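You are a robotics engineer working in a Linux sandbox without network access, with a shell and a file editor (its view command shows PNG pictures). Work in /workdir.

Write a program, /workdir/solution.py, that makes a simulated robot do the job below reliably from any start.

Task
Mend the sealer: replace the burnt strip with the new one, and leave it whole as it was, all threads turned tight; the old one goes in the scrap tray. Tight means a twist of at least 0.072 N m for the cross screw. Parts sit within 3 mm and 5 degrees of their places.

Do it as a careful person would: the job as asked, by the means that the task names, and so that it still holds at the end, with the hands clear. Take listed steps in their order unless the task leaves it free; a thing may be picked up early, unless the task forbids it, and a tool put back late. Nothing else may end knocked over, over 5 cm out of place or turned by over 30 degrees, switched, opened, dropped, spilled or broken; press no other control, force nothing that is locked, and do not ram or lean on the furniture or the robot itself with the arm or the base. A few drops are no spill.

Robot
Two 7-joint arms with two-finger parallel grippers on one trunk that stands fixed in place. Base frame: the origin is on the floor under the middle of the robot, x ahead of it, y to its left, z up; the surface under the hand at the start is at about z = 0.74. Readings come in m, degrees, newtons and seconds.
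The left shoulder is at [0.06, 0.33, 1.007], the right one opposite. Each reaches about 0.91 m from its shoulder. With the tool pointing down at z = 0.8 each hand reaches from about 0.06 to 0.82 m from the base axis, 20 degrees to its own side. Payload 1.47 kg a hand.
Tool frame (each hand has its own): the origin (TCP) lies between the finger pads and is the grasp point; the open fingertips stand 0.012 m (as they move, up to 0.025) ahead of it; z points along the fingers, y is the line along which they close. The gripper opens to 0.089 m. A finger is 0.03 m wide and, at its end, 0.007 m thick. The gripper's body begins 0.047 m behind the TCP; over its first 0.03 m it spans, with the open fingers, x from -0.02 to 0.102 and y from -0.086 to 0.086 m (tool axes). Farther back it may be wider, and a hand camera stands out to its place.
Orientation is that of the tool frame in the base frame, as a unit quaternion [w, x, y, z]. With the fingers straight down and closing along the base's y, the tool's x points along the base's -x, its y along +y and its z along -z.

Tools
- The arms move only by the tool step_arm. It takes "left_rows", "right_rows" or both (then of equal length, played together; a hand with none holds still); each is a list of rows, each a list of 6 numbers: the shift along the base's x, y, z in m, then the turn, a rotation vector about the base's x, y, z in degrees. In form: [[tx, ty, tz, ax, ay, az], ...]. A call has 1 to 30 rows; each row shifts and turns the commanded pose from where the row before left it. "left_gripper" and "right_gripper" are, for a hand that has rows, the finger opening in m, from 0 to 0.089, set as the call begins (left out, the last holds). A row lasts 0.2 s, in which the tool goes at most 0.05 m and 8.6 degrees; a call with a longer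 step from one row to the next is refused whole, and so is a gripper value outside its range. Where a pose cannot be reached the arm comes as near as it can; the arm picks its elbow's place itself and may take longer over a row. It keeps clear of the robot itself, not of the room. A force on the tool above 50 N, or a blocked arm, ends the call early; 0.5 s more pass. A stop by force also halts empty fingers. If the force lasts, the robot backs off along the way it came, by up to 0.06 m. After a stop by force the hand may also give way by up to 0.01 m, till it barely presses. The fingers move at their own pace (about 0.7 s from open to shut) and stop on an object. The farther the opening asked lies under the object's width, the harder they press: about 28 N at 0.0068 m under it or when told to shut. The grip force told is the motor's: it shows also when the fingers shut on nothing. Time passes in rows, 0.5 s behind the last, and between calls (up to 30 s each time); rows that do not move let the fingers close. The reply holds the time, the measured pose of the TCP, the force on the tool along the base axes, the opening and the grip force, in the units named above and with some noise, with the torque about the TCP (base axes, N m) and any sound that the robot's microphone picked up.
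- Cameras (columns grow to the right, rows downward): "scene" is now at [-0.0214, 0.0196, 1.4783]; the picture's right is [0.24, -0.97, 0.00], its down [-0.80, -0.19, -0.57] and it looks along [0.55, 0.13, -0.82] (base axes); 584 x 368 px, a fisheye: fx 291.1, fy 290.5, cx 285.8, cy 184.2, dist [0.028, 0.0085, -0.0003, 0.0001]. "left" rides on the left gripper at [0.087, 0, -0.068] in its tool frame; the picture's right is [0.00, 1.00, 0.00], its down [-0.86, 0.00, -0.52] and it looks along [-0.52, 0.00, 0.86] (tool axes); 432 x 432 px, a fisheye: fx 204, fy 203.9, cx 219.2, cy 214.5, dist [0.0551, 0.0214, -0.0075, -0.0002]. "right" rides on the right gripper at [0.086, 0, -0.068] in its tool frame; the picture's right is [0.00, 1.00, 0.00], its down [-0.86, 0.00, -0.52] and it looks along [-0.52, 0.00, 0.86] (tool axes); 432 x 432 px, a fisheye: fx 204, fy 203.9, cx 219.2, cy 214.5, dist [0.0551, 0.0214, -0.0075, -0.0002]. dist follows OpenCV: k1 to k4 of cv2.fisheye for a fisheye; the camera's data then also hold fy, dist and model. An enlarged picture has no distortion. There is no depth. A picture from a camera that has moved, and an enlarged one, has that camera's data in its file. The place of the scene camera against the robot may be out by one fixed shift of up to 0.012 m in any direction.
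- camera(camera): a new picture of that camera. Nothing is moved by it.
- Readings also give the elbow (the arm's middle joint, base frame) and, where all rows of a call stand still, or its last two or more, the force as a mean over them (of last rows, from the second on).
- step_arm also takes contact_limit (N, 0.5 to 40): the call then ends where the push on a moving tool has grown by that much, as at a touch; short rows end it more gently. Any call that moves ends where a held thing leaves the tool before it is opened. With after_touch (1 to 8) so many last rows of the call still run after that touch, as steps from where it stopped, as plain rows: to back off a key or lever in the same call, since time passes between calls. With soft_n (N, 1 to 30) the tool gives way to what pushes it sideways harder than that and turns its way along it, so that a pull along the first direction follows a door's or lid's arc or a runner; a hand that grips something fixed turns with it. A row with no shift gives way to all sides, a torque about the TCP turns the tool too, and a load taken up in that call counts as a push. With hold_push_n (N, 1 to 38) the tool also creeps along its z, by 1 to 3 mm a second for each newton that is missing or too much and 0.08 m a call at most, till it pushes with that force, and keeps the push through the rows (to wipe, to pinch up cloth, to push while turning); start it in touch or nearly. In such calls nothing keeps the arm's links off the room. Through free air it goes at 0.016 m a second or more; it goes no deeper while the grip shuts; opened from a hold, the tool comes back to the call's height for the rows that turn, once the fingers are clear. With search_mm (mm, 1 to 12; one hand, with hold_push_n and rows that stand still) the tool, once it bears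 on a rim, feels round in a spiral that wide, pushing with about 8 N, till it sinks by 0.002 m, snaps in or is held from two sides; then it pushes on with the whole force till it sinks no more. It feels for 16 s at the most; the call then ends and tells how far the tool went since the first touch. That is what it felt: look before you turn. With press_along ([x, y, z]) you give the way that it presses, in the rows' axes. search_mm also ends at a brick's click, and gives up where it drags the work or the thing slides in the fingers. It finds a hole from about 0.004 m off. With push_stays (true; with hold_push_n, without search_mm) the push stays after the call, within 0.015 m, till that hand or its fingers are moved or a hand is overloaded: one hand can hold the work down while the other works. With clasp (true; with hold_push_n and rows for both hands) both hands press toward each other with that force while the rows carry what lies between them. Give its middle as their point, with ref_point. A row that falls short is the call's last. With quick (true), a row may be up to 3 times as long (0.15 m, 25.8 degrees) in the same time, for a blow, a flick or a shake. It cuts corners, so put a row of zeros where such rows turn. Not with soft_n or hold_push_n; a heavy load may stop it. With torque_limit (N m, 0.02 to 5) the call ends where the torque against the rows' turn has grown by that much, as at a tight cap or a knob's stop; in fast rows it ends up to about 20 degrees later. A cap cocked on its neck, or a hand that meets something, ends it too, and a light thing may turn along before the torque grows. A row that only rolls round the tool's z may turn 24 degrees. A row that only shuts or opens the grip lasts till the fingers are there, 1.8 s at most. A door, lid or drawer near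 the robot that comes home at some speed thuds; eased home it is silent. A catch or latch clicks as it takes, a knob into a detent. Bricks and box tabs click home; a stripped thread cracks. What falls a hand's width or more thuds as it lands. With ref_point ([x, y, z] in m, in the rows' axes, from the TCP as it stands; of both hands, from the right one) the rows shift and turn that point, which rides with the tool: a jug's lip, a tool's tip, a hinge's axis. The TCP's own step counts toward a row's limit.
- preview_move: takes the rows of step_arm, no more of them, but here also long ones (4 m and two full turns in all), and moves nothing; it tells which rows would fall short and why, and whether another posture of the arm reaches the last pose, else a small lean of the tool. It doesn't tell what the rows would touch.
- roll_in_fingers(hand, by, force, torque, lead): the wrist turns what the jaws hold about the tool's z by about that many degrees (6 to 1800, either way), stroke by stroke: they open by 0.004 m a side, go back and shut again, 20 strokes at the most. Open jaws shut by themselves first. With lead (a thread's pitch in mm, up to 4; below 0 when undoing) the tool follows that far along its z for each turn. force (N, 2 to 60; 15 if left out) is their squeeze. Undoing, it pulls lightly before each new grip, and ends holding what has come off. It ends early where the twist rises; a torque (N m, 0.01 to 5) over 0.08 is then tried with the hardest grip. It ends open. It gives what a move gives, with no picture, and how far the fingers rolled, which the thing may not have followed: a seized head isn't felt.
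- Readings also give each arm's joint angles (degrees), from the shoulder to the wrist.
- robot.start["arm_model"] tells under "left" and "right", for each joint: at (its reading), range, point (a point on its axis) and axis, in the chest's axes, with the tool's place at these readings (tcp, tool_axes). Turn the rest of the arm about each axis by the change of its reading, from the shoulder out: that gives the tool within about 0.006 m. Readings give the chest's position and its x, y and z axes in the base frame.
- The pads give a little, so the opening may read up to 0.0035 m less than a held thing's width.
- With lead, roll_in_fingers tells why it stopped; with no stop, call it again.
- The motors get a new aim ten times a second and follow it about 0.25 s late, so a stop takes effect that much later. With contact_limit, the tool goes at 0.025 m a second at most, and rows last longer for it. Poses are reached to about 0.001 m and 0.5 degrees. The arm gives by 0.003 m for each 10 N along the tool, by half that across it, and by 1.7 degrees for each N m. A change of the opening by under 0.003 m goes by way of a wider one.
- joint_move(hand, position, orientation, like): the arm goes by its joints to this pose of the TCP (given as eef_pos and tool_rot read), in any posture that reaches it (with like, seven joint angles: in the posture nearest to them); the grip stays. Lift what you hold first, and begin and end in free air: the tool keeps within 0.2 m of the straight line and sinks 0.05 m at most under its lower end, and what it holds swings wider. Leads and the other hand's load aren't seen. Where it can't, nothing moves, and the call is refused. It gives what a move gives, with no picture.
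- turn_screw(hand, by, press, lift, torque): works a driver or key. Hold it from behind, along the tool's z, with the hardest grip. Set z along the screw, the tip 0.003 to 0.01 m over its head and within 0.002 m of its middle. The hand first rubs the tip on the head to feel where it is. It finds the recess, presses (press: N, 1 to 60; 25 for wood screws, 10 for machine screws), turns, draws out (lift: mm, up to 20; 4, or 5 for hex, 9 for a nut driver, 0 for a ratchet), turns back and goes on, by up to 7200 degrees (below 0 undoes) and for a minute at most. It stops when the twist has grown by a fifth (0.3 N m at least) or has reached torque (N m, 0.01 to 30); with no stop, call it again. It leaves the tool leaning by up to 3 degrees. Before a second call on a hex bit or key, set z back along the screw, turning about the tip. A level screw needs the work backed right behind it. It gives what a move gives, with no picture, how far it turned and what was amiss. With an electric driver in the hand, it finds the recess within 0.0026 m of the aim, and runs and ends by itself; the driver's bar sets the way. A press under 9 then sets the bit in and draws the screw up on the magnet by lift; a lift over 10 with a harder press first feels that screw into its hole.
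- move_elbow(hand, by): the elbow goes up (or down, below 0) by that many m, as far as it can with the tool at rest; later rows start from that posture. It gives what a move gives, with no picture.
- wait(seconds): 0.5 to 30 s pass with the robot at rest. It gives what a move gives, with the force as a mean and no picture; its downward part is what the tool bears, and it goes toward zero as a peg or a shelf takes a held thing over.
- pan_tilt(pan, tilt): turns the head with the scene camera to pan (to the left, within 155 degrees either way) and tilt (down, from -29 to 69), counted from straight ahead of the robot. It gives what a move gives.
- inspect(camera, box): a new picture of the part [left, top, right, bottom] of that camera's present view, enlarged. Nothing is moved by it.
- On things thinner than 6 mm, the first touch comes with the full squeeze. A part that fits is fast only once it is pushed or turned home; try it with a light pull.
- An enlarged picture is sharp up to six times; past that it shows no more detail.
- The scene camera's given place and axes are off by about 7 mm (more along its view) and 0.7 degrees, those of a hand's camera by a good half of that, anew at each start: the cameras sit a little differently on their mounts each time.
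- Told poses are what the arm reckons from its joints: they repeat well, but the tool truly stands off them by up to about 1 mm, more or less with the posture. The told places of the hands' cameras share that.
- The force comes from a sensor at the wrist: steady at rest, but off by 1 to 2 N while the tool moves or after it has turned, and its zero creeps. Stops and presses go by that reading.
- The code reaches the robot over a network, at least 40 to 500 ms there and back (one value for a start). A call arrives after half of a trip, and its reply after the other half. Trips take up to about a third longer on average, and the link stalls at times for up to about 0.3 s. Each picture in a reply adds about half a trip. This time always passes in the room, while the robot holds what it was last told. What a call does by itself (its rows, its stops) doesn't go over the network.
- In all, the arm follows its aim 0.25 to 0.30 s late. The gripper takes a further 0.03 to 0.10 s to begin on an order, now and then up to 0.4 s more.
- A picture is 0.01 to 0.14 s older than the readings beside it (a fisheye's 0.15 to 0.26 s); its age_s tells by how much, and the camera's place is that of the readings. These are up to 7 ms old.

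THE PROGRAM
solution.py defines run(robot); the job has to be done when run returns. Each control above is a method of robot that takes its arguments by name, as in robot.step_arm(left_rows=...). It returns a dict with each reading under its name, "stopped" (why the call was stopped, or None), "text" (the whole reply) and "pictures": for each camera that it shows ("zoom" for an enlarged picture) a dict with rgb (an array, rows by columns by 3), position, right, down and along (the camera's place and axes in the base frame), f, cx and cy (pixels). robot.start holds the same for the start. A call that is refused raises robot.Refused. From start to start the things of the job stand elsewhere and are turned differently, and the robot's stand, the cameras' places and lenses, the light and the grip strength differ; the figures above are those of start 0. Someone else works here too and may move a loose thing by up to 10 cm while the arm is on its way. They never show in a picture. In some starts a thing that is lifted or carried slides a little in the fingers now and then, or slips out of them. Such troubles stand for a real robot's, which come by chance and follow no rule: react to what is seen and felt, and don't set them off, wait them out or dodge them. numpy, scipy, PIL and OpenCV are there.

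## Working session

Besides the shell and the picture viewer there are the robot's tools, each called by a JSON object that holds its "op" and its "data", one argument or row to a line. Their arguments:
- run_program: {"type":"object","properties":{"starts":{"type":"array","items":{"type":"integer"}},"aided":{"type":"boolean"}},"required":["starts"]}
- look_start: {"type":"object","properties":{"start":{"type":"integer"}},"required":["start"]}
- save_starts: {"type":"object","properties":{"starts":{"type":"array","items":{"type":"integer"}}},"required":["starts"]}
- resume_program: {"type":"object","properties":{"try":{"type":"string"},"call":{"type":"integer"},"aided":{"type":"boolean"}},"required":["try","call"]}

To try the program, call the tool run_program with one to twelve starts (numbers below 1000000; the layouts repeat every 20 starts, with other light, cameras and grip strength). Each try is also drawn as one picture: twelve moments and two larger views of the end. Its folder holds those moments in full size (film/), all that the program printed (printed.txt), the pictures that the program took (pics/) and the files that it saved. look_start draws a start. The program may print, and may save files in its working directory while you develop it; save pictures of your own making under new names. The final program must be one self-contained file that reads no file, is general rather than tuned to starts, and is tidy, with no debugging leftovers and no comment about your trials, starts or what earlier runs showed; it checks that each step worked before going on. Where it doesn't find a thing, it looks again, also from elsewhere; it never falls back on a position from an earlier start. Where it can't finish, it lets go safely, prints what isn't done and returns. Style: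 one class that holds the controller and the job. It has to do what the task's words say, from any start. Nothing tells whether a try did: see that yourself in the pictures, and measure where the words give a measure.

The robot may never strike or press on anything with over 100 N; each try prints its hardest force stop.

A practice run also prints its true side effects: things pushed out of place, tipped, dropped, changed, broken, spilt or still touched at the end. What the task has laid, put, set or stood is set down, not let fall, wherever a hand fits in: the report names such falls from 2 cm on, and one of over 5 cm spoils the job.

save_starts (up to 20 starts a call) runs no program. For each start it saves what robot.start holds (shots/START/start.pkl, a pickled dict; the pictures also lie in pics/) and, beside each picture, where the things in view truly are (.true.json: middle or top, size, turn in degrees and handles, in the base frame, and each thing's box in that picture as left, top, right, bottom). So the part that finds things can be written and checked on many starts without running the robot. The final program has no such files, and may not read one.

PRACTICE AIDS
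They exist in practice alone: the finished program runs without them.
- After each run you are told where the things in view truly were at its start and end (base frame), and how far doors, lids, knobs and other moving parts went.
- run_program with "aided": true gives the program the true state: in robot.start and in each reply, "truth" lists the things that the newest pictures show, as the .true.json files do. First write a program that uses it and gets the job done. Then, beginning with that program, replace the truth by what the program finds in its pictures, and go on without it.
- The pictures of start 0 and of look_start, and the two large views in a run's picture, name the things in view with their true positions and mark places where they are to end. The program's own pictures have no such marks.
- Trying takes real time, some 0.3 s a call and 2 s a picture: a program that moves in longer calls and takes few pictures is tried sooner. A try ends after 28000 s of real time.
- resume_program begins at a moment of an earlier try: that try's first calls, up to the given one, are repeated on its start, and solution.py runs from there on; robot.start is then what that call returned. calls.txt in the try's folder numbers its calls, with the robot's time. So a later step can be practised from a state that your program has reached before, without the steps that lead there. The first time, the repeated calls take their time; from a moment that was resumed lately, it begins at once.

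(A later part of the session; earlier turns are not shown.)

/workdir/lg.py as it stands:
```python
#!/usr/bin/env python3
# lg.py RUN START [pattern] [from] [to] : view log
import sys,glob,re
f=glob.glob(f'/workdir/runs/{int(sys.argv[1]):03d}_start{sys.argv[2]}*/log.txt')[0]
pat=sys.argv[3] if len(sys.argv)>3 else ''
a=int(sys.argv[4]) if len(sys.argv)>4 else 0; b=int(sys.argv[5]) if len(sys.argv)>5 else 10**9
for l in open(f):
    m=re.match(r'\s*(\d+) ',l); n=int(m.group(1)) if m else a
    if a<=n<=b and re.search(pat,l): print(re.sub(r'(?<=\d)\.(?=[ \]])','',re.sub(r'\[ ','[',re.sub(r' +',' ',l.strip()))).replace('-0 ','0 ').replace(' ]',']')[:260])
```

```bash
cd /workdir && ./lg.py 30 101 '' 151 200 | cut -c1-150 | head -44; ./lg.py 30 110 '' 103 122 | cut -c1-150; ./lg.py 30 101 '' 31 45 | cut -c1-150
```

```text
151 197 step_ l 14 [296.9 50.6 828.9] [0 0 89.6] F [0.0, -0.2, -2.6] w 26.0
153 197 fit67 arm H 0.98 moved [-0.03 0.78 0.72 -0.38 0.02 0.02] at [-105.41 -10.04 -31.89 -0.15 -0.03 -0.15]
154 198 step_ l 1 [297 50.1 828.4] [0.3 -0.4 90] F [-0.1, 0.2, -2.4] w 26.0
155 200 step_ l 9 [296.5 49.8 793.3] [0.3 -0.3 89.8] F [0.0, -0.1, -3.1] w 26.0
157 200 fit68 arm H 0.97 moved [0.07 -0.37 -0.92 -0.5 0.13 -0.11] at [-105.87 -11.02 -68.26 -0.36 0.12 0]
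158 201 step_ l 1 [296.2 49.7 793.7] [0.4 -0.8 90] F [-0.4, -0.2, -3.2] w 26.0
159 204 step_ l 12 [296.7 50.1 784.8] [0.4 -0.5 90] F [-0.2, -0.2, -2.9] w 26.0 stopped in row 10 (left hand): TOUCH;
160 205 step_ l 1 [297 49 784.9] [0.4 -0.5 90] F [-0.2, 0.3, -0.2] w 35.6
161 207 step_ l 8 [296.8 49.4 813.6] [0.4 -0.5 90] F [0.1, -0.1, -0.1] w 35.6
162 208 step_ l 1 [297.1 49.3 839.1] [0.3 -0.5 90.2] F [0.4, 0.1, 0.0] w 35.6
165 208 fit69 arm 0.29 moved [-0.62 4.45 0 0 0 0.13] at [-105.58 -5.55 -78 0 0 0.13]
165 208 RELEASED arm None
165 208 truth sealer arm [-105 -11 -40] yaw -90.0 tilt 0 z [-61 -18]
165 208 TROUBLE the arm is not where it was let go
166 210 step_ l 1 [296.9 49.3 839] [0.4 -0.5 90] F [0.1, -0.2, 0.1] w 47.6
167 214 step_ l 18 [296.3 49.4 909.5] [0.4 -0.5 90] F [0.0, -0.2, -0.2] w 47.6 [114, -31, -60, 141, -31, 60, -15]
168 215 step_ l 3 [297 70.4 990.6] [0 -0.5 90.2] F [-0.4, 0.0, -0.4] w 47.6
169 215 fit70 arm 1.00 moved [-1.8 1.58 0 0 0 0.08] at [-106.77 -8.42 -78 0 0 0.08]
173 215 fit71 arm 0.61 moved [1 -0.29 0 0 0 0.16] at [-105.77 -8.71 -78 0 0 0.24]
175 215 fit72 arm 0.99 moved [-0.82 1.89 0 0 0 0.17] at [-105.32 -10.11 -78 0 0 0.17]
179 215 fit73 arm 0.93 moved [-0.09 -0.09 0 0 0 0.05] at [-105.42 -10.2 -78 0 0 0.22]
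179 215 SPOT arm left [-105.42 -10.2 -78 0 0 0.22]
179 215 truth sealer arm [-105 -11 -40] yaw -90.0 tilt 0 z [-61 -18]
180 222 step_ l 5 [296.5 51 867.1] [0.1 -0.1 90.2] F [0.0, 0.0, 0.4] w 47.6
181 223 step_ l 1 [296.5 50.9 867.5] [0 -0.1 90.2] F [0.0, -0.1, 0.2] w 41.6
185 223 fit74 arm 0.91 moved [-0.05 0.45 0 0 0 -0.06] at [-105.47 -9.75 -78 0 0 0.16]
186 226 step_ l 12 [296.7 50.9 822.1] [0.1 -0.1 90.2] F [0.2, 0.0, 0.0] w 41.6
189 226 fit75 arm 0.24 moved [-0.03 2.19 0 0 0 -0.01] at [-105.51 -7.56 -78 0 0 0.15]
190 229 step_ l 6 [296.8 50.7 842] [-0.1 -0.1 89.6] F [-0.2, 0.3, -0.1] w 41.6
191 231 step_ l 6 [296.6 71 991.6] [-0.1 0 89.7] F [0.1, 0.4, -0.1] w 41.6
192 231 fit76 arm 1.00 moved [-1.2 1.47 0 0 0 0.16] at [-106.17 -8.53 -78 0 0 0.16]
196 231 fit77 arm 0.95 moved [0.63 -1.5 0 0 0 0.08] at [-105.54 -10.03 -78 0 0 0.24]
196 231 SPOT arm left [-105.54 -10.03 -78 0 0 0.24]
196 231 truth sealer arm [-105 -11 -40] yaw -90.0 tilt 0 z [-61 -18]
197 233 step_ l 5 [297.1 50.9 867.5] [0.3 0.1 90.2] F [-0.3, 0.4, -0.2] w 41.6
198 234 step_ l 1 [297 50.6 867.8] [0 0.1 90.2] F [-0.3, 0.2, -0.1] w 41.6
103 161 step_ l 4 [362.3 306 883.1] [0 -0.5 -0.5] F [-0.1, 0.0, 0.0] w 28.3
104 165 step_ l 13 [400.4 10.9 943.4] [0.1 0.3 90] F [0.2, 0.2, 0.0] w 28.3
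105 166 step_ l 1 [400.3 10.6 943.5] [0 0.1 89.8] F [0.4, -0.1, 0.2] w 41.2
109 166 fit41 arm 0.61 moved [0.71 -0.55 0 0 0 0.3] at [0.71 -0.55 0 0 0 0.3]
110 172 step_ l 12 [401.5 11.1 898.2] [0 0.1 89.8] F [-0.2, -0.1, -0.1] w 41.2
113 172 fit42 arm 0.46 moved [0.09 -0.34 0 0 0 -0.01] at [0.8 -0.88 0 0 0 0.29]
114 175 step_ l 5 [401.8 10.8 918.1] [0 0.1 89.8] F [-0.2, -0.2, 0.0] w 41.2
115 177 step_ l 3 [401.4 30.7 991] [-0.1 0.1 89.8] F [-0.1, -0.1, -0.4] w 41.2
116 177 fit43 arm 0.87 moved [-0.9 -3.64 0 0 0 0.26] at [0.27 -5.8 1.05 0 0 0.38]
120 177 fit44 arm 0.92 moved [0.44 2.93 0 0 0 -0.11] at [0.69 -2.87 1.05 0 0 0.27]
120 177 SPOT arm left [0.69 -2.87 1.05 0 0 0.27]
120 177 truth sealer arm [1 -4 38] yaw -90.0 tilt 0 z [17 60]
121 180 step_ l 2 [402 8.4 946.1] [0 0.1 90.3] F [-0.1, -0.2, 0.3] w 41.2
122 181 step_ l 1 [401.7 8.7 945.6] [-0.1 0.3 90.3] F [-0.1, 0.0, -0.1] w 41.2
31 47 step_ l 13 [328.5 501.6 1049.6] [-0.3 0.3 90.2] F [0.1, 0.3, -0.4] w 49.9
35 60 step_ l 25 [428.9 -230.9 991.9] [-0.1 0.1 89.8] F [0.1, -0.4, 0.0] w 49.9 [72, 53, -42, 42, 32, 93, -44]
37 60 fit13 new strip 0.40 moved [1.77 5.63 0 0 0 -0.02] at [35.23 -369.13 -62 0 0 179.98]
38 60 fit14 new strip 0.39 moved [-0.38 1.45 0 0 0 -0.12] at [37.38 -364.95 -54 0 0 179.88]
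39 60 fit15 new strip 0.16 moved [1.69 -5.23 0 0 0 0.02] at [35.31 -317.77 -62 0 0 -179.98]
40 60 fit16 new strip 0.18 moved [-0.42 -0.92 0 0 0 -0.06] at [37.42 -322.08 -54 0 0 179.94]
41 60 fit17 new strip 0.33 moved [-1.37 -0.39 0 0 0 0.24] at [120.87 -360.11 -62 0 0 -179.76]
42 60 fit18 new strip 0.38 moved [1.3 -2.17 0 0 0 -0.19] at [118.2 -358.33 -54 0 0 179.81]
43 60 fit19 new strip 0.30 moved [-2.36 -7.21 0 0 0 1.51] at [121.86 -305.29 -62 0 0 -178.49]
44 60 fit20 new strip 0.31 moved [0.02 -1.34 0 0 0 1.35] at [119.48 -311.16 -54 0 0 -178.65]
44 60 SPOT new strip left False
44 60 truth new strip [-130 271 -50] yaw -90.0 tilt 0 z [-54 -46]
45 71 step_ l 25 [328.2 501.5 1049.6] [-0.1 0.3 89.8] F [0.5, -0.2, -0.3] w 49.9 [60, -74, -47, 126, -48, 111, -69]
```

```bash
cd /workdir && ls && wc -l head.py vis.py parts.py job.py devjob.py && cat build.sh && cat head.py
```

```text
audit.py
build.sh
caltest.py
devjob.py
devlib.py
dims.py
dv.py
fit1.pkl
fit1.py
fit2.pkl
fit2.py
fit3.py
fit4.py
fm.py
head.py
job.py
job_v1.py
job_v2.py
kin.py
lg.py
mont.py
parts.py
parts_v1.py
pics
run.sh
runs
sh.py
shots
solution.py
sp.py
start0
t0.py
t_cal.py
t_search.py
v
vis.py
vis_v1.py
   10 head.py
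  435 vis.py
  128 parts.py
  847 job.py
  100 devjob.py
 1520 total
#!/bin/bash
# ./build.sh            -> final program ; ./build.sh "RESUME=None; LAST=4" -> with dev hooks
cd /workdir
if [ -z "$1" ]; then cat head.py vis.py parts.py job.py > solution.py
else (cat head.py vis.py parts.py job.py; echo; echo "RESUME=None; SYNC=False; SPARE=0; LAST=None; SAVE_BELOW=0.72; KEEP_BELOW=0.55; LETGO=False; CALDUMP=False; TRIES=2; $1"; cat devjob.py) > solution.py; fi
python3 -c "import solution"
"""Mends the pouch sealer: swaps the burnt strip for the new one and puts the sealer together again.

Things are found by their colours and outlines, then measured by fitting models of their edges to
enlarged pictures. Each is measured before it is gripped, in the fingers, and after it is let go.
"""
from contextlib import suppress
from functools import partial
from itertools import cycle
from types import SimpleNamespace
```

```bash
cd /workdir && cat job.py
```

```text
# ---------------------------------------------------------------- the job

BOARD_TOP = 0.752
SIDE = {"left": 1, "right": -1}
OTHER = {"left": "right", "right": "left"}
DOWN = turn(y=180)
POSTURE = [62, -60, -28, 120, -30, 110, -58]
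TWIST = 0.12
TRIES = 6

# How far a thing may lie from where it is believed to be, in its own axes (mm, degrees): as a rule, and at most.
AT_REST = (4, 4, 0.7, 0, 0, 3), (15, 15, 0, 0, 0, 6)
ASKEW = (4, 4, 4, 2, 4, 3), (14, 14, 16, 12, 0, 6)
STEADY = (1.2, 1.2, 0.5, 0, 0, 0.15), (3, 3, 0, 0, 0, 0)
IN_HOLE = (0.4, 0.4, 3, 0, 0, 0), (0, 0, 5, 0, 0, 0)
FROM_AFAR = (10, 10, 10, 0.7, 0.7, 3), (40, 24, 0, 0, 0, 5)
IN_FINGERS = (3, 0.4, 2, 0.7, 2, 0.7), (12, 0, 12, 3, 10, 3)

# Where things are laid down meanwhile: x and y (mm) and the turn, in the sealer's axes.
PARKING = {"pin": (-20, 275, -90), "arm": (-105, 0, 0), "cover": (92, 0, 0), "driver": (-110, -380, 0),
           "new strip": (-155, 0, 0), "burnt strip": (-155, 0, 0), "left screw": (90, 0, 0), "right screw": (90, 0, 0)}

# The driver: where the hands meet over the sealer, and the left hand's grip on it from behind.
MEETING = shift(0, -0.02, 1.04) @ turn(z=180) @ turn(x=-45)
FROM_BEHIND = shift(y=-24 * MM) @ turn(x=-90)
BIT = shift(y=152.5 * MM)


class Job:
    """Holds the controller and does the job. A step that goes wrong raises RuntimeError and is tried anew."""

    def __init__(self, robot):
        self.robot = robot
        self.things = {name: SimpleNamespace(name=name, kind=model, pose=None, hand=None, grip=None, last=None,
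                                             rested=None, proper=True, doubt=STEADY if name == "body" else AT_REST)
                       for name, model in KINDS.items()}
        self.reading, self.tool = {}, {}
        self.note(robot.start)
        self.aim = dict(self.tool)
        self.cameras = {name: make_view(picture) for name, picture in robot.start["pictures"].items()}
        self.mount = {hand: inv(self.tool[hand]) @ self.cameras[hand]["told"] for hand in SIDE}
        self.shoulder = {hand: np.add(robot.start["chest position"], robot.start["arm_model"][hand]["point"][0])
                         for hand in SIDE}
        self.correction = {}
        self.threaded = {"right screw": THREAD_TURN, "left screw": THREAD_TURN}
        self.blocked = []
        self.pans = cycle((0, 14, -14))
        self.driver_home = None

    def steps(self):
        return [("find the sealer", self.find_sealer),
                ("pull the hinge pin", lambda: self.park("left", "pin", "left")),
                ("lift off the arm", lambda: self.park("left", "arm", "left")),
                ("find the tools", self.find_tools),
                ("lay the new strip ready", lambda: self.park("left", "new strip", "right")),
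                ("take out the right screw", lambda: self.take_out("right screw", "right holder")),
                ("take out the left screw", lambda: self.take_out("left screw", "left holder")),
                ("lift off the cover", lambda: self.park("right", "cover", "right")),
                ("lay the burnt strip in the scrap tray", self.scrap),
                ("set the new strip on its pegs", lambda: self.install("right", "new strip")),
                ("set the cover on", lambda: self.install("right", "cover")),
                ("set the left screw in", lambda: self.install("right", "left screw")),
                ("set the right screw in", lambda: self.install("right", "right screw")),
                ("tighten the left screw", lambda: self.tighten("left screw")),
                ("tighten the right screw", lambda: self.tighten("right screw")),
                ("put the driver back", self.put_driver_back),
                ("set the arm in its fork", lambda: self.install("left", "arm")),
                ("push the hinge pin in", lambda: self.install("left", "pin")),
                ("clear the hands", self.clear_hands)]

    def run(self):
        steps = self.steps()
        for number, (title, step) in enumerate(steps):
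            trouble = self.attempt(title, step)
            if trouble:
                self.let_go()
                print(f"Gave up: {trouble}. Not done: {'; '.join(title for title, _ in steps[number:])}.")
                return
        print("The sealer is mended.")

    def attempt(self, title, step):
        """Tries a step a few times; gives the last trouble, or None once it has worked."""
        trouble = None
        for _ in range(TRIES):
            try:
                if trouble:
                    self.recover()
                step()
                return None
            except (RuntimeError, self.robot.Refused) as error:
                trouble = str(error)
                print(f"Trying to {title}: {trouble}.")
        return trouble

    # ------------------------------------------------------------ the controller

    def call(self, control, **arguments):
        reply = getattr(self.robot, control)(**arguments)
        self.note(reply)
        return reply

    def note(self, reply):
        """Takes in the readings, and notices a thing that has left the fingers."""
        self.reading.update({key: value for key, value in reply.items() if key != "pictures"})
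        for hand in SIDE:
            if hand + "_eef_pos" in reply:
                pose = shift(*reply[hand + "_eef_pos"])
                pose[:3, :3] = Rotation.from_quat(np.roll(reply[hand + "_tool_rot"], -1)).as_matrix()
                self.set_tool(hand, pose)
                thing = self.held(hand)
                if thing and self.opening(hand) < 0.45 * thing.kind.grip[0]:
                    self.lose(thing)

    def set_tool(self, hand, pose):
        self.tool[hand] = pose
        thing = self.held(hand)
        if thing:
            thing.pose = pose @ inv(thing.grip)

    def held(self, hand):
        return next((thing for thing in self.things.values() if thing.hand == hand), None)

    def lose(self, thing):
        thing.last, thing.pose, thing.hand = thing.pose, None, None

    def opening(self, hand):
        return self.reading[hand + "_opening"] / MM

    def act(self, side, control, **arguments):
        """A call that moves one hand; it must not cost either hand what it holds."""
        held = [thing for thing in self.things.values() if thing.hand]
        reply = self.call(control, **arguments)
        if reply["stopped"] or control != "step_arm" or "hold_push_n" in arguments:
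            self.aim[side] = self.tool[side]
        for thing in held:
            if not thing.hand:
                raise RuntimeError(f"the {thing.name} slipped out of the fingers")
        return reply

    def stay(self, hand, **options):
        self.act(hand, "step_arm", **{hand + "_rows": [[0.0] * 6]}, **options)

    def set_fingers(self, hand, opening):
        self.stay(hand, **{hand + "_gripper": min(opening, 89) * MM})

    def spin(self, hand, goal):
        """The turn to the goal: the long way round where the wrist cannot go the short one."""
        short = rotvec(goal @ inv(self.aim[hand]))
        now = self.swivel(hand, self.aim[hand])
        now += 360 * round((self.reading[hand + "_joint angles"][6] - POSTURE[6] - now) / 360)
        wound = abs(SIDE[hand] * (self.swivel(hand, goal) - now) - short[2]) > 180
        return short - 360 * unit(short) if wound and abs(short[2]) > 0.8 * np.linalg.norm(short) > 20 else short

    def glide(self, hand, goal, pace=0.03, touch=None):
        """A straight move by rows of 'pace' m. With 'touch' (N) it tells whether a touch has ended it.

        Rows count from the commanded pose, which the tool follows in small jumps; so that pose is tracked.
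        """
        way, spin = goal[:3, 3] - self.aim[hand][:3, 3], self.spin(hand, goal)
        count = int(max(np.linalg.norm(way) / pace, np.linalg.norm(spin) / min(400 * pace, 7))) + 1
        row = [float(value) for value in np.r_[way, spin] / count]
        options = {"contact_limit": touch} if touch else {}
        for done in range(0, count, 30):
            stop = self.act(hand, "step_arm", **{hand + "_rows": [row] * min(30, count - done)}, **options)["stopped"]
            if stop and "held thing" in stop:
                return self.glide(hand, goal, pace, touch)
            if stop and touch and "force" in stop:
                return True
            if stop:
                raise RuntimeError(f"the {hand} arm stopped ({stop})")
        miss = apart(goal, self.tool[hand])
        if np.linalg.norm(miss[:3]) > 6 or np.linalg.norm(miss[3:]) > 4:
            self.aim[hand] = self.tool[hand]
            raise RuntimeError(f"the {hand} arm fell short of its aim")
        self.aim[hand] = nudge(goal, 0.25 * miss)
        return False

    def pull(self, hand, goal):
        """A slow move with a limited force, tried a few times; tells whether it got there."""
        return not all(self.glide(hand, goal, 0.004, touch=13) for _ in range(4))

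    def back_off(self, hand, by):
        if not self.pull(hand, self.aim[hand] @ shift(z=-by)):
            raise RuntimeError(f"the {hand} hand is held fast")

    def bumps(self, points, margin, but=()):
        return any(touches(apply(inv(thing.pose), points), thing.kind.form, margin) for thing in self.things.values()
                   if thing.pose is not None and thing.name not in but)

    def travel(self, hand, goal):
        """Goes to the goal on a straight line, whose ends are raised no more than it takes to clear everything."""
        start, thing = self.aim[hand], self.held(hand)
        points = filling(gripper(self.opening(hand), camera=True))
        if thing:
            points = np.vstack([points, apply(inv(thing.grip), filling(thing.kind.form))])
        way, spin = goal[:3, 3] - start[:3, 3], self.spin(hand, goal)

        def clear(heights):
            for share in np.linspace(0, 1, 3 + int(np.linalg.norm(way) / 0.02 + np.linalg.norm(spin) / 8)):
                pose = turn(*spin * share) @ start
                pose[:3, 3] = *(start[:2, 3] + way[:2] * share), np.interp(share, (0, 1), heights)
                placed = apply(pose, points)
                if placed[:, 2].min() < BOARD_TOP + 0.04 or self.bumps(placed, 0.012, [thing.name] if thing else []):
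                    return False
            return True

        if np.linalg.norm(way[:2]) > 0.004 or np.linalg.norm(spin) > 3:
            heights = np.array([start[2, 3], goal[2, 3]])
            while heights.min() < 1.15 and not clear(heights):
                heights = np.maximum(heights, heights.min() + 0.01)
            if heights[0] > start[2, 3]:
                self.glide(hand, raised(start, heights[0] - start[2, 3]), 0.015)
            self.glide(hand, raised(goal, heights[1] - goal[2, 3]))
        if np.abs(apart(self.aim[hand], goal)).max() > 0.7 and self.glide(hand, goal, 0.005, touch=8):
            raise RuntimeError(f"the {hand} hand has met something on its way")

    def relax(self, hand, goal):
        """Travels to a goal in free air, and there brings the elbow back out if it has wandered."""
        self.travel(hand, goal)
        if not 20 < self.reading[hand + "_joint angles"][0] < 100:
            like = [*POSTURE[:6], float(POSTURE[6] + self.swivel(hand, goal))]
            quaternion = np.roll(Rotation.from_matrix(goal[:3, :3]).as_quat(), 1).tolist()
            with suppress(self.robot.Refused):
                self.act(hand, "joint_move", hand=hand, position=goal[:3, 3].tolist(), orientation=quaternion, like=like)

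    def stand_by(self, hand):
        """Takes a hand out of the way; what it holds stays over the board."""
        if self.held(hand):
            self.travel(hand, self.on_board(-60, 350 * SIDE[hand], 90 * SIDE[hand], 240) @ DOWN)
        else:
            self.relax(hand, shift(0.33, 0.5 * SIDE[hand], 1.05) @ turn(z=90 * SIDE[hand]) @ DOWN)

    @staticmethod
    def swivel(hand, pose):
        """How far the wrist has to turn from its usual stand, in which the camera is on the inner side."""
        return (SIDE[hand] * heading(pose) + 40) % 360 - 130

    def reaches(self, hand, pose):
        x, y, z = apply(pose, (0, 0, -0.27)) - self.shoulder[hand]
        return (np.hypot(x, y) > 0.195 and np.linalg.norm([x, y, max(z, 0.2)]) < 0.72
                and -SIDE[hand] * y < 2.7 * x and -100 < self.swivel(hand, pose) < 200)

    def on_board(self, x, y, angle=0.0, z=0.0):
        """A pose on the board, from mm and degrees in the sealer's axes."""
        return self.things["body"].pose @ shift(x * MM, y * MM, (z - DECK_HEIGHT) * MM) @ turn(z=angle)

    # ------------------------------------------------------------ seeing

    def camera_pose(self, camera):
        told = self.tool[camera] @ self.mount[camera] if camera in SIDE else self.cameras[camera]["told"]
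        return nudge(told, self.correction.get(camera, np.zeros(6)))

    def snap(self, camera, point=None, size=None):
        """A picture: the whole view, or an enlarged one of 'size' m round a point (None if out of view)."""
        if point is None:
            view = self.cameras[camera] = make_view(self.call("camera", camera=camera)["pictures"][camera])
        else:
            whole, near = self.cameras[camera], apply(inv(self.camera_pose(camera)), point)
            middle, (rows, columns) = project(whole, near), whole["image"].shape[:2]
            if near[2] < 0.02 or not inside(whole, middle, 8):
                return None
            half = np.clip(whole["lens"]["f"] * size / 2 / np.linalg.norm(near), 30, 0.33 * rows)
            middle = np.clip(middle, half, (columns - half, rows - half))
            box = [int(value) for value in np.r_[middle - half, middle + half]]
            view = make_view(self.call("inspect", camera=camera, box=box)["pictures"]["zoom"])
        if camera in SIDE:
            self.set_tool(camera, view["told"] @ inv(self.mount[camera]))
        view["pose"] = self.camera_pose(camera)
        view["hands"] = [(gripper(self.opening(hand), hand != camera), self.tool[hand]) for hand in SIDE]
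        return view

    def covers(self, view, but, margin=0.0):
        """What may hide a thing in a view: the hands and the other things."""
        others = [(thing.kind.form, thing.pose, margin - 0.3 * MM) for thing in self.things.values()
                  if thing.pose is not None and thing is not but]
        hands = [(form, pose, margin + 0.3 * MM) for form, pose in view["hands"]]
        return [(form, inv(view["pose"]) @ pose, grown) for form, pose, grown in hands + others]

    def look(self, hand, *things):
        """Enlarged pictures of the things' telling spots, and the whole view if a thing is long."""
        views = [self.snap(hand)] if any(len(thing.kind.spots) > 1 for thing in things) else []
        palm = gripper(89)["solids"][:1]
        for thing in things:
            for *spot, size in thing.kind.spots:
                point = apply(thing.pose, np.multiply(spot, MM))
                if not hidden(apply(inv(self.tool[hand]), [point]), self.mount[hand][:3, 3], palm, 0)[0]:
< truncated lines 289-544 >
...       def aim(height):
            return thing.pose @ shift(z=height) @ grip

        self.travel(hand, aim(top + 0.046))
        self.set_fingers(hand, width + thing.kind.play)
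        for height, play in ((top + 0.046, 15), (top, 5), (0, 4)):
            if height == 0:
                self.glide(hand, aim(top), 0.004)
            goal = aim(height)
            touched = height <= top and self.glide(hand, goal, 0.004 if height else 0.0015, touch=3.5)
            blocked = touched and apart(goal, self.tool[hand])[2] < -2.5
            if touched and not blocked and width > 10:
                self.back_off(hand, 0.001)
            seen = self.measure(thing, self.look(hand, thing)) or height == 0
            if blocked or not seen or np.abs(apart(goal, aim(height))).max() > play:
                if height <= top:
                    self.back_off(hand, top + 0.02 - height)
                if not seen:
                    self.lose(thing)
                return
        self.glide(hand, aim(0) @ shift(z=apart(aim(0), self.aim[hand])[2] * MM), 0.004)
        self.set_fingers(hand, 0)
        if abs(self.opening(hand) - width) > (1.5 if width < 10 else 4.5):
            self.set_fingers(hand, width + thing.kind.play)
            self.back_off(hand, top + 0.02)
            self.lose(thing)
            return
        thing.rested = thing.pose
        self.take_hold(hand, thing)

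    def take_hold(self, hand, thing):
        """The shut fingers have drawn the thing to their middle and square to them."""
        held = inv(self.tool[hand]) @ thing.pose
        across = held[:3, 0] * np.sign(held[1, 0])
        tilt = np.degrees(np.cross(across, (0, 1, 0)))
        held = turn(*tilt) @ held
        held[1, 3] = 0
        thing.hand, thing.grip, thing.doubt = hand, inv(held), AT_REST
        self.set_tool(hand, self.tool[hand])

    def lift(self, hand, thing, proper=True):
        """Picks a thing up and draws it clear of where it was."""
        self.pick(hand, thing, proper)
        way = np.array([0, 0, 0.03 if thing.name == "arm" else 0.018])
        if thing.name == "pin":
            across, along, up = apart(self.things["body"].pose @ PLACES["pin"], thing.pose)[:3]
            if np.hypot(across, up) < 6 and along > -49:
                way = (self.things["body"].pose @ PLACES["pin"])[:3, 1] * (-50 - along) * MM
        if not self.pull(hand, shift(*way) @ self.aim[hand]):
            if thing.name in self.threaded:
                self.threaded[thing.name] = 360
            self.release(hand, thing, thing.rested)
            raise RuntimeError(f"the {thing.name} does not come free")

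    def place(self, hand, thing, base, offset, way, within=None):
        """Brings the held thing to base.pose @ offset, the last stretch from 'way' (mm, in its axes), and lets go.

        With 'within' (mm) it is a close fit: the base is measured too, and the way in is felt for if need be.
        """
        length = np.linalg.norm(way)

        def aim(share):
            return base.pose @ offset @ shift(*np.multiply(way, share * MM)) @ thing.grip

        def sight():
            views = self.look(hand, thing, *([base] if within else []))
            self.insist(thing, views)
            return not within or self.measure(base, views)

        def short():
            return apart(base.pose @ offset, thing.pose)[:3] @ way / length

        self.travel(hand, raised(aim(1), 0.035))
        seen = sight()
        self.glide(hand, raised(aim(1), 0.035), 0.01)
        if self.glide(hand, aim(1), 0.004, touch=4):
            self.back_off(hand, 0.02)
            raise RuntimeError(f"something is in the way of the {thing.name}")
        for _ in range(3 if within else 1):
            seen = sight() or seen
            step = apart(self.aim[hand], aim(1))
            self.glide(hand, aim(1), 0.004)
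            if np.abs(step).max() < 1:
                break
        if not seen:
            if base.name != "body":
                self.lose(base)
            raise RuntimeError(f"the {base.name} cannot be made out")
        self.glide(hand, aim(-(2.5 if within else 4) / length), 0.0012, touch=10 if thing.name == "pin" else 4)
        if within:
            if short() > within:
                inward = (base.pose @ offset)[:3, :3] @ way / -length
                self.stay(hand, hold_push_n=8, search_mm=3, press_along=inward.tolist())
            self.measure(thing, self.look(hand, thing))
        if short() > (within or 4):
            gap = short()
            self.pull(hand, shift(*(aim(1) - aim(gap / length))[:3, 3]) @ self.aim[hand])
            raise RuntimeError(f"the {thing.name} stopped {gap:.1f} mm short of its place")
        self.release(hand, thing, base.pose @ offset)

    def release(self, hand, thing, pose):
        """Opens the fingers, backs away and sees that the thing lies near that pose."""
        thing.hand, thing.pose, thing.rested = None, pose, pose
        self.set_fingers(hand, thing.kind.grip[0] + min(thing.kind.play, 10))
        self.back_off(hand, 0.03)
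        self.glide(hand, self.aim[hand] @ shift(z=-0.025))
        if not self.measure(thing, self.look(hand, thing)):
            self.lose(thing)
            raise RuntimeError(f"the {thing.name} is not where it was let go")

    def set_down(self, hand, thing, wish, taker=None):
        """Lays the held thing on the free spot of the board nearest to the wish; a taker must reach it there."""
        model, body = thing.kind, self.things["body"]
        outline_points = filling(model.form)
        points = np.vstack([outline_points, apply(thing.grip, filling(gripper(model.grip[0] + 16, True)))])
        ticks, (low, high) = np.arange(-0.2, 0.21, 0.01), np.transpose(BOARD)
        for x, y in sorted(((x, y) for x in ticks for y in ticks), key=lambda step: np.hypot(*step)):
            goal = shift(x, y) @ wish
            corners = apply(inv(body.pose) @ goal, outline_points)[:, :2] / MM
            if ((corners > low + 12) & (corners < high - 12)).all() and self.reaches(hand, goal @ thing.grip) \
                    and all(np.linalg.norm(goal[:2, 3] - spot) > 0.035 for spot in self.blocked) \
                    and not self.bumps(apply(goal, points), 0.006, [thing.name]) \
                    and (not taker or self.choose_grip(taker, SimpleNamespace(name=thing.name, kind=model, pose=goal),
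                                                       True) is not None):
                try:
                    return self.place(hand, thing, body, inv(body.pose) @ goal, (0, 0, 10))
                except RuntimeError as error:
                    if "in the way" in str(error) or "short of its place" in str(error):
                        self.blocked.append(goal[:2, 3])
                    raise
        raise RuntimeError(f"there is no room for the {thing.name}")

    def park(self, hand, name, taker):
        """One hand lays a thing aside, where the taker can get a proper grip on it."""
        thing = self.things[name]
        self.lift(hand, thing, proper=False)
        self.set_down(hand, thing, self.on_board(*PARKING[name]) @ thing.kind.lies[0], taker)

    # ------------------------------------------------------------ the steps

    def take_out(self, name, holder):
        screw, holder, body = self.things[name], self.things[holder], self.things["body"]
        self.search(holder)
        self.search(screw)
        if self.threaded[name] and not screw.hand and self.in_place(screw, 8):
            self.undo(screw)
        self.lift("right", screw)
        holder.pose = shift(*(holder.pose - body.pose)[:3, 3]) @ body.pose
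        self.place("right", screw, holder, np.eye(4), (0, 0, 16), 4.5)

    def scrap(self):
        thing, tray = self.things["burnt strip"], self.things["tray"]
        self.lift("right", thing)
        self.travel("right", raised(tray.pose, 0.05) @ thing.grip)
        if not self.measure(tray, [self.snap("right")]):
            self.lose(tray)
            self.search(tray)
        if abs(heading(tray.pose)) > 90:
            tray.pose = tray.pose @ turn(z=180)
        self.place("right", thing, tray, shift(z=-16 * MM), (0, 0, 10))

    def install(self, hand, name):
        thing = self.things[name]
        loose = shift(z=THREAD) if "screw" in name else np.eye(4)
        way = {"pin": (0, -48, 0), "arm": (0, -2, 28), "cover": (0, 0, 13)}.get(name, (0, 0, 10))
        self.lift(hand, thing)
        self.place(hand, thing, self.things["body"], PLACES[name] @ loose, way, 2.2 if "screw" in name else 1.5)
        if not self.in_place(thing, 6.5 if "screw" in name else 2.3):
            raise RuntimeError(f"the {name} does not sit right")

    def hand_over(self, giver):
        """Passes the driver to the other hand: the left one holds it from behind, the right one by its neck."""
        driver, taker = self.things["driver"], OTHER[giver]
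        meeting = shift(self.things["body"].pose[0, 3]) @ MEETING
        aside = shift(meeting[0, 3] - 0.03, -0.26, 1.02) @ turn(z=90) @ DOWN
        self.travel("right", aside)
        if giver == "left":
            self.sight_driver()
            grip = shift(0, max(0.028, driver.grip[1, 3] + 0.044), 0.016) @ turn(z=-90) @ DOWN
        else:
            self.insist(driver, self.look("right", driver))
            grip = FROM_BEHIND
        self.travel(giver, meeting @ driver.grip)
        self.set_fingers(taker, 58)
        self.travel(taker, driver.pose @ grip @ shift(z=-0.09))
        if self.glide(taker, driver.pose @ grip, 0.004, touch=5):
            raise RuntimeError("the hands met wrongly")
        self.set_fingers(taker, 0)
        if not 22 < self.opening(taker) < 36:
            raise RuntimeError(f"the {taker} hand missed the driver")
        self.take_hold(taker, driver)
        self.set_fingers(giver, 58)
        self.glide(giver, self.aim[giver] @ shift(z=-0.1), 0.015)
        self.travel("right", aside)

    def fetch_driver(self):
        driver = self.things["driver"]
        if driver.hand != "left":
            self.lift("right", driver)
            self.hand_over("right")
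        self.prepare("left")

    def put_driver_back(self):
        driver = self.things["driver"]
        if driver.hand == "left":
            self.hand_over("left")
        self.lift("right", driver)
        self.stand_by("left")
        self.set_down("right", driver, self.driver_home)

    def sight_driver(self):
        """Measures the driver in the left hand against the bare board; gives its lean in the fingers (degrees)."""
        driver = self.things["driver"]
        self.relax("left", self.on_board(-75, 250, 90, 340) @ DOWN)
        self.insist(driver, self.look("left", driver))
        return np.degrees(np.arccos(min(driver.grip[1, 2], 1)))

    def sight_screw(self, screw):
        """Holds the driver, well gripped, over a screw and measures that; gives how high it stands (m)."""
        body, seat = self.things["body"], PLACES[screw.name]
        self.fetch_driver()
        if self.sight_driver() > 4.5 or self.opening("left") > 32:
            if self.opening("left") > 32:
                self.put_driver_back()
            else:
                self.hand_over("left")
            self.fetch_driver()
            self.sight_driver()
        self.travel("left", self.over_screw(screw, 0.03))
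        views = self.look("left", screw, body)
        self.measure(body, views)
        screw.pose = body.pose @ seat @ shift(z=np.clip(apart(body.pose @ seat, screw.pose)[2] * MM, 0, THREAD))
        if not self.measure(screw, views, IN_HOLE):
            self.lose(screw)
            raise RuntimeError(f"the {screw.name} is not to be seen in its hole")
        screw.rested = screw.pose
        return apart(body.pose @ seat, screw.pose)[2] * MM

    def over_screw(self, screw, gap):
        """The left tool's pose, upright, that has the driver's tip that far over the screw's head."""
        upright = turn(z=heading(self.things["body"].pose) + 90) @ DOWN
        tip = (upright @ inv(self.things["driver"].grip) @ BIT)[:3, 3]
        return shift(*apply(screw.pose, (0, 0, 0.004 + gap)) - tip) @ upright

    def drive(self, screw, by, torque):
        """One spell of turning a screw; gives why it ended and how far it turned."""
        goal = self.over_screw(screw, 0.0055)
        self.glide("left", raised(goal, 0.0145), 0.004)
        if self.glide("left", goal, 0.002, touch=4):
            self.back_off("left", 0.005)
        reply = self.act("left", "turn_screw", hand="left", by=float(by), press=10, lift=4, torque=torque)
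        self.back_off("left", 0.03)
        return reply["stopped"] or "", abs(reply.get("turned") or 0)

    def undo(self, screw):
        """Turns a screw out just to its thread's end: past that it may cock and wrench the driver."""
        why = ""
        for _ in range(15):
            height = self.sight_screw(screw)
            if height > 0.75 * THREAD and (self.threaded[screw.name] < 90 or "no further" in why):
                self.threaded[screw.name] = 0
                screw.pose = self.things["body"].pose @ PLACES[screw.name] @ shift(z=THREAD)
                return
            by = max(self.threaded[screw.name], (1 - height / THREAD) * THREAD_TURN, 180)
            why, turned = self.drive(screw, -by, 0.4 if height < 0.25 * THREAD else 0.16)
            self.threaded[screw.name] = max(self.threaded[screw.name] - max(turned, 120), 1)
        raise RuntimeError(f"the {screw.name} does not come loose")

    def tighten(self, name):
        screw, why = self.things[name], ""
        self.search(screw)
        if screw.hand or not self.in_place(screw, 8):
            self.install("right", name)
        for _ in range(15):
            height = self.sight_screw(screw)
            if why and "recess" not in why and "slid" not in why and height < 0.3 * THREAD:
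                return
            why, _ = self.drive(screw, 7200, TWIST)
        raise RuntimeError(f"the {name} does not get tight")

    def clear_hands(self):
        for hand in SIDE:
            self.stand_by(hand)

    def recover(self):
        """After a trouble, an empty hand that is close to something opens and backs away."""
        for hand in SIDE:
            if not self.held(hand) and (self.tool[hand][2, 3] < BOARD_TOP + 0.17 or self.tool[hand][2, 2] > -0.9):
                self.set_fingers(hand, self.opening(hand) + 12)
                self.back_off(hand, 0.07)

    def let_go(self):
        """Sets down whatever is still held, and takes the hands away."""
        for hand in SIDE:
            thing = self.held(hand)
            if thing and thing.name == "driver":
                self.attempt("put the driver back", self.put_driver_back)
            elif thing:
                self.attempt(f"set down the {thing.name}", partial(self.park, hand, thing.name, None))
        self.attempt("clear the hands", self.clear_hands)


def run(robot):
    Job(robot).run()
```

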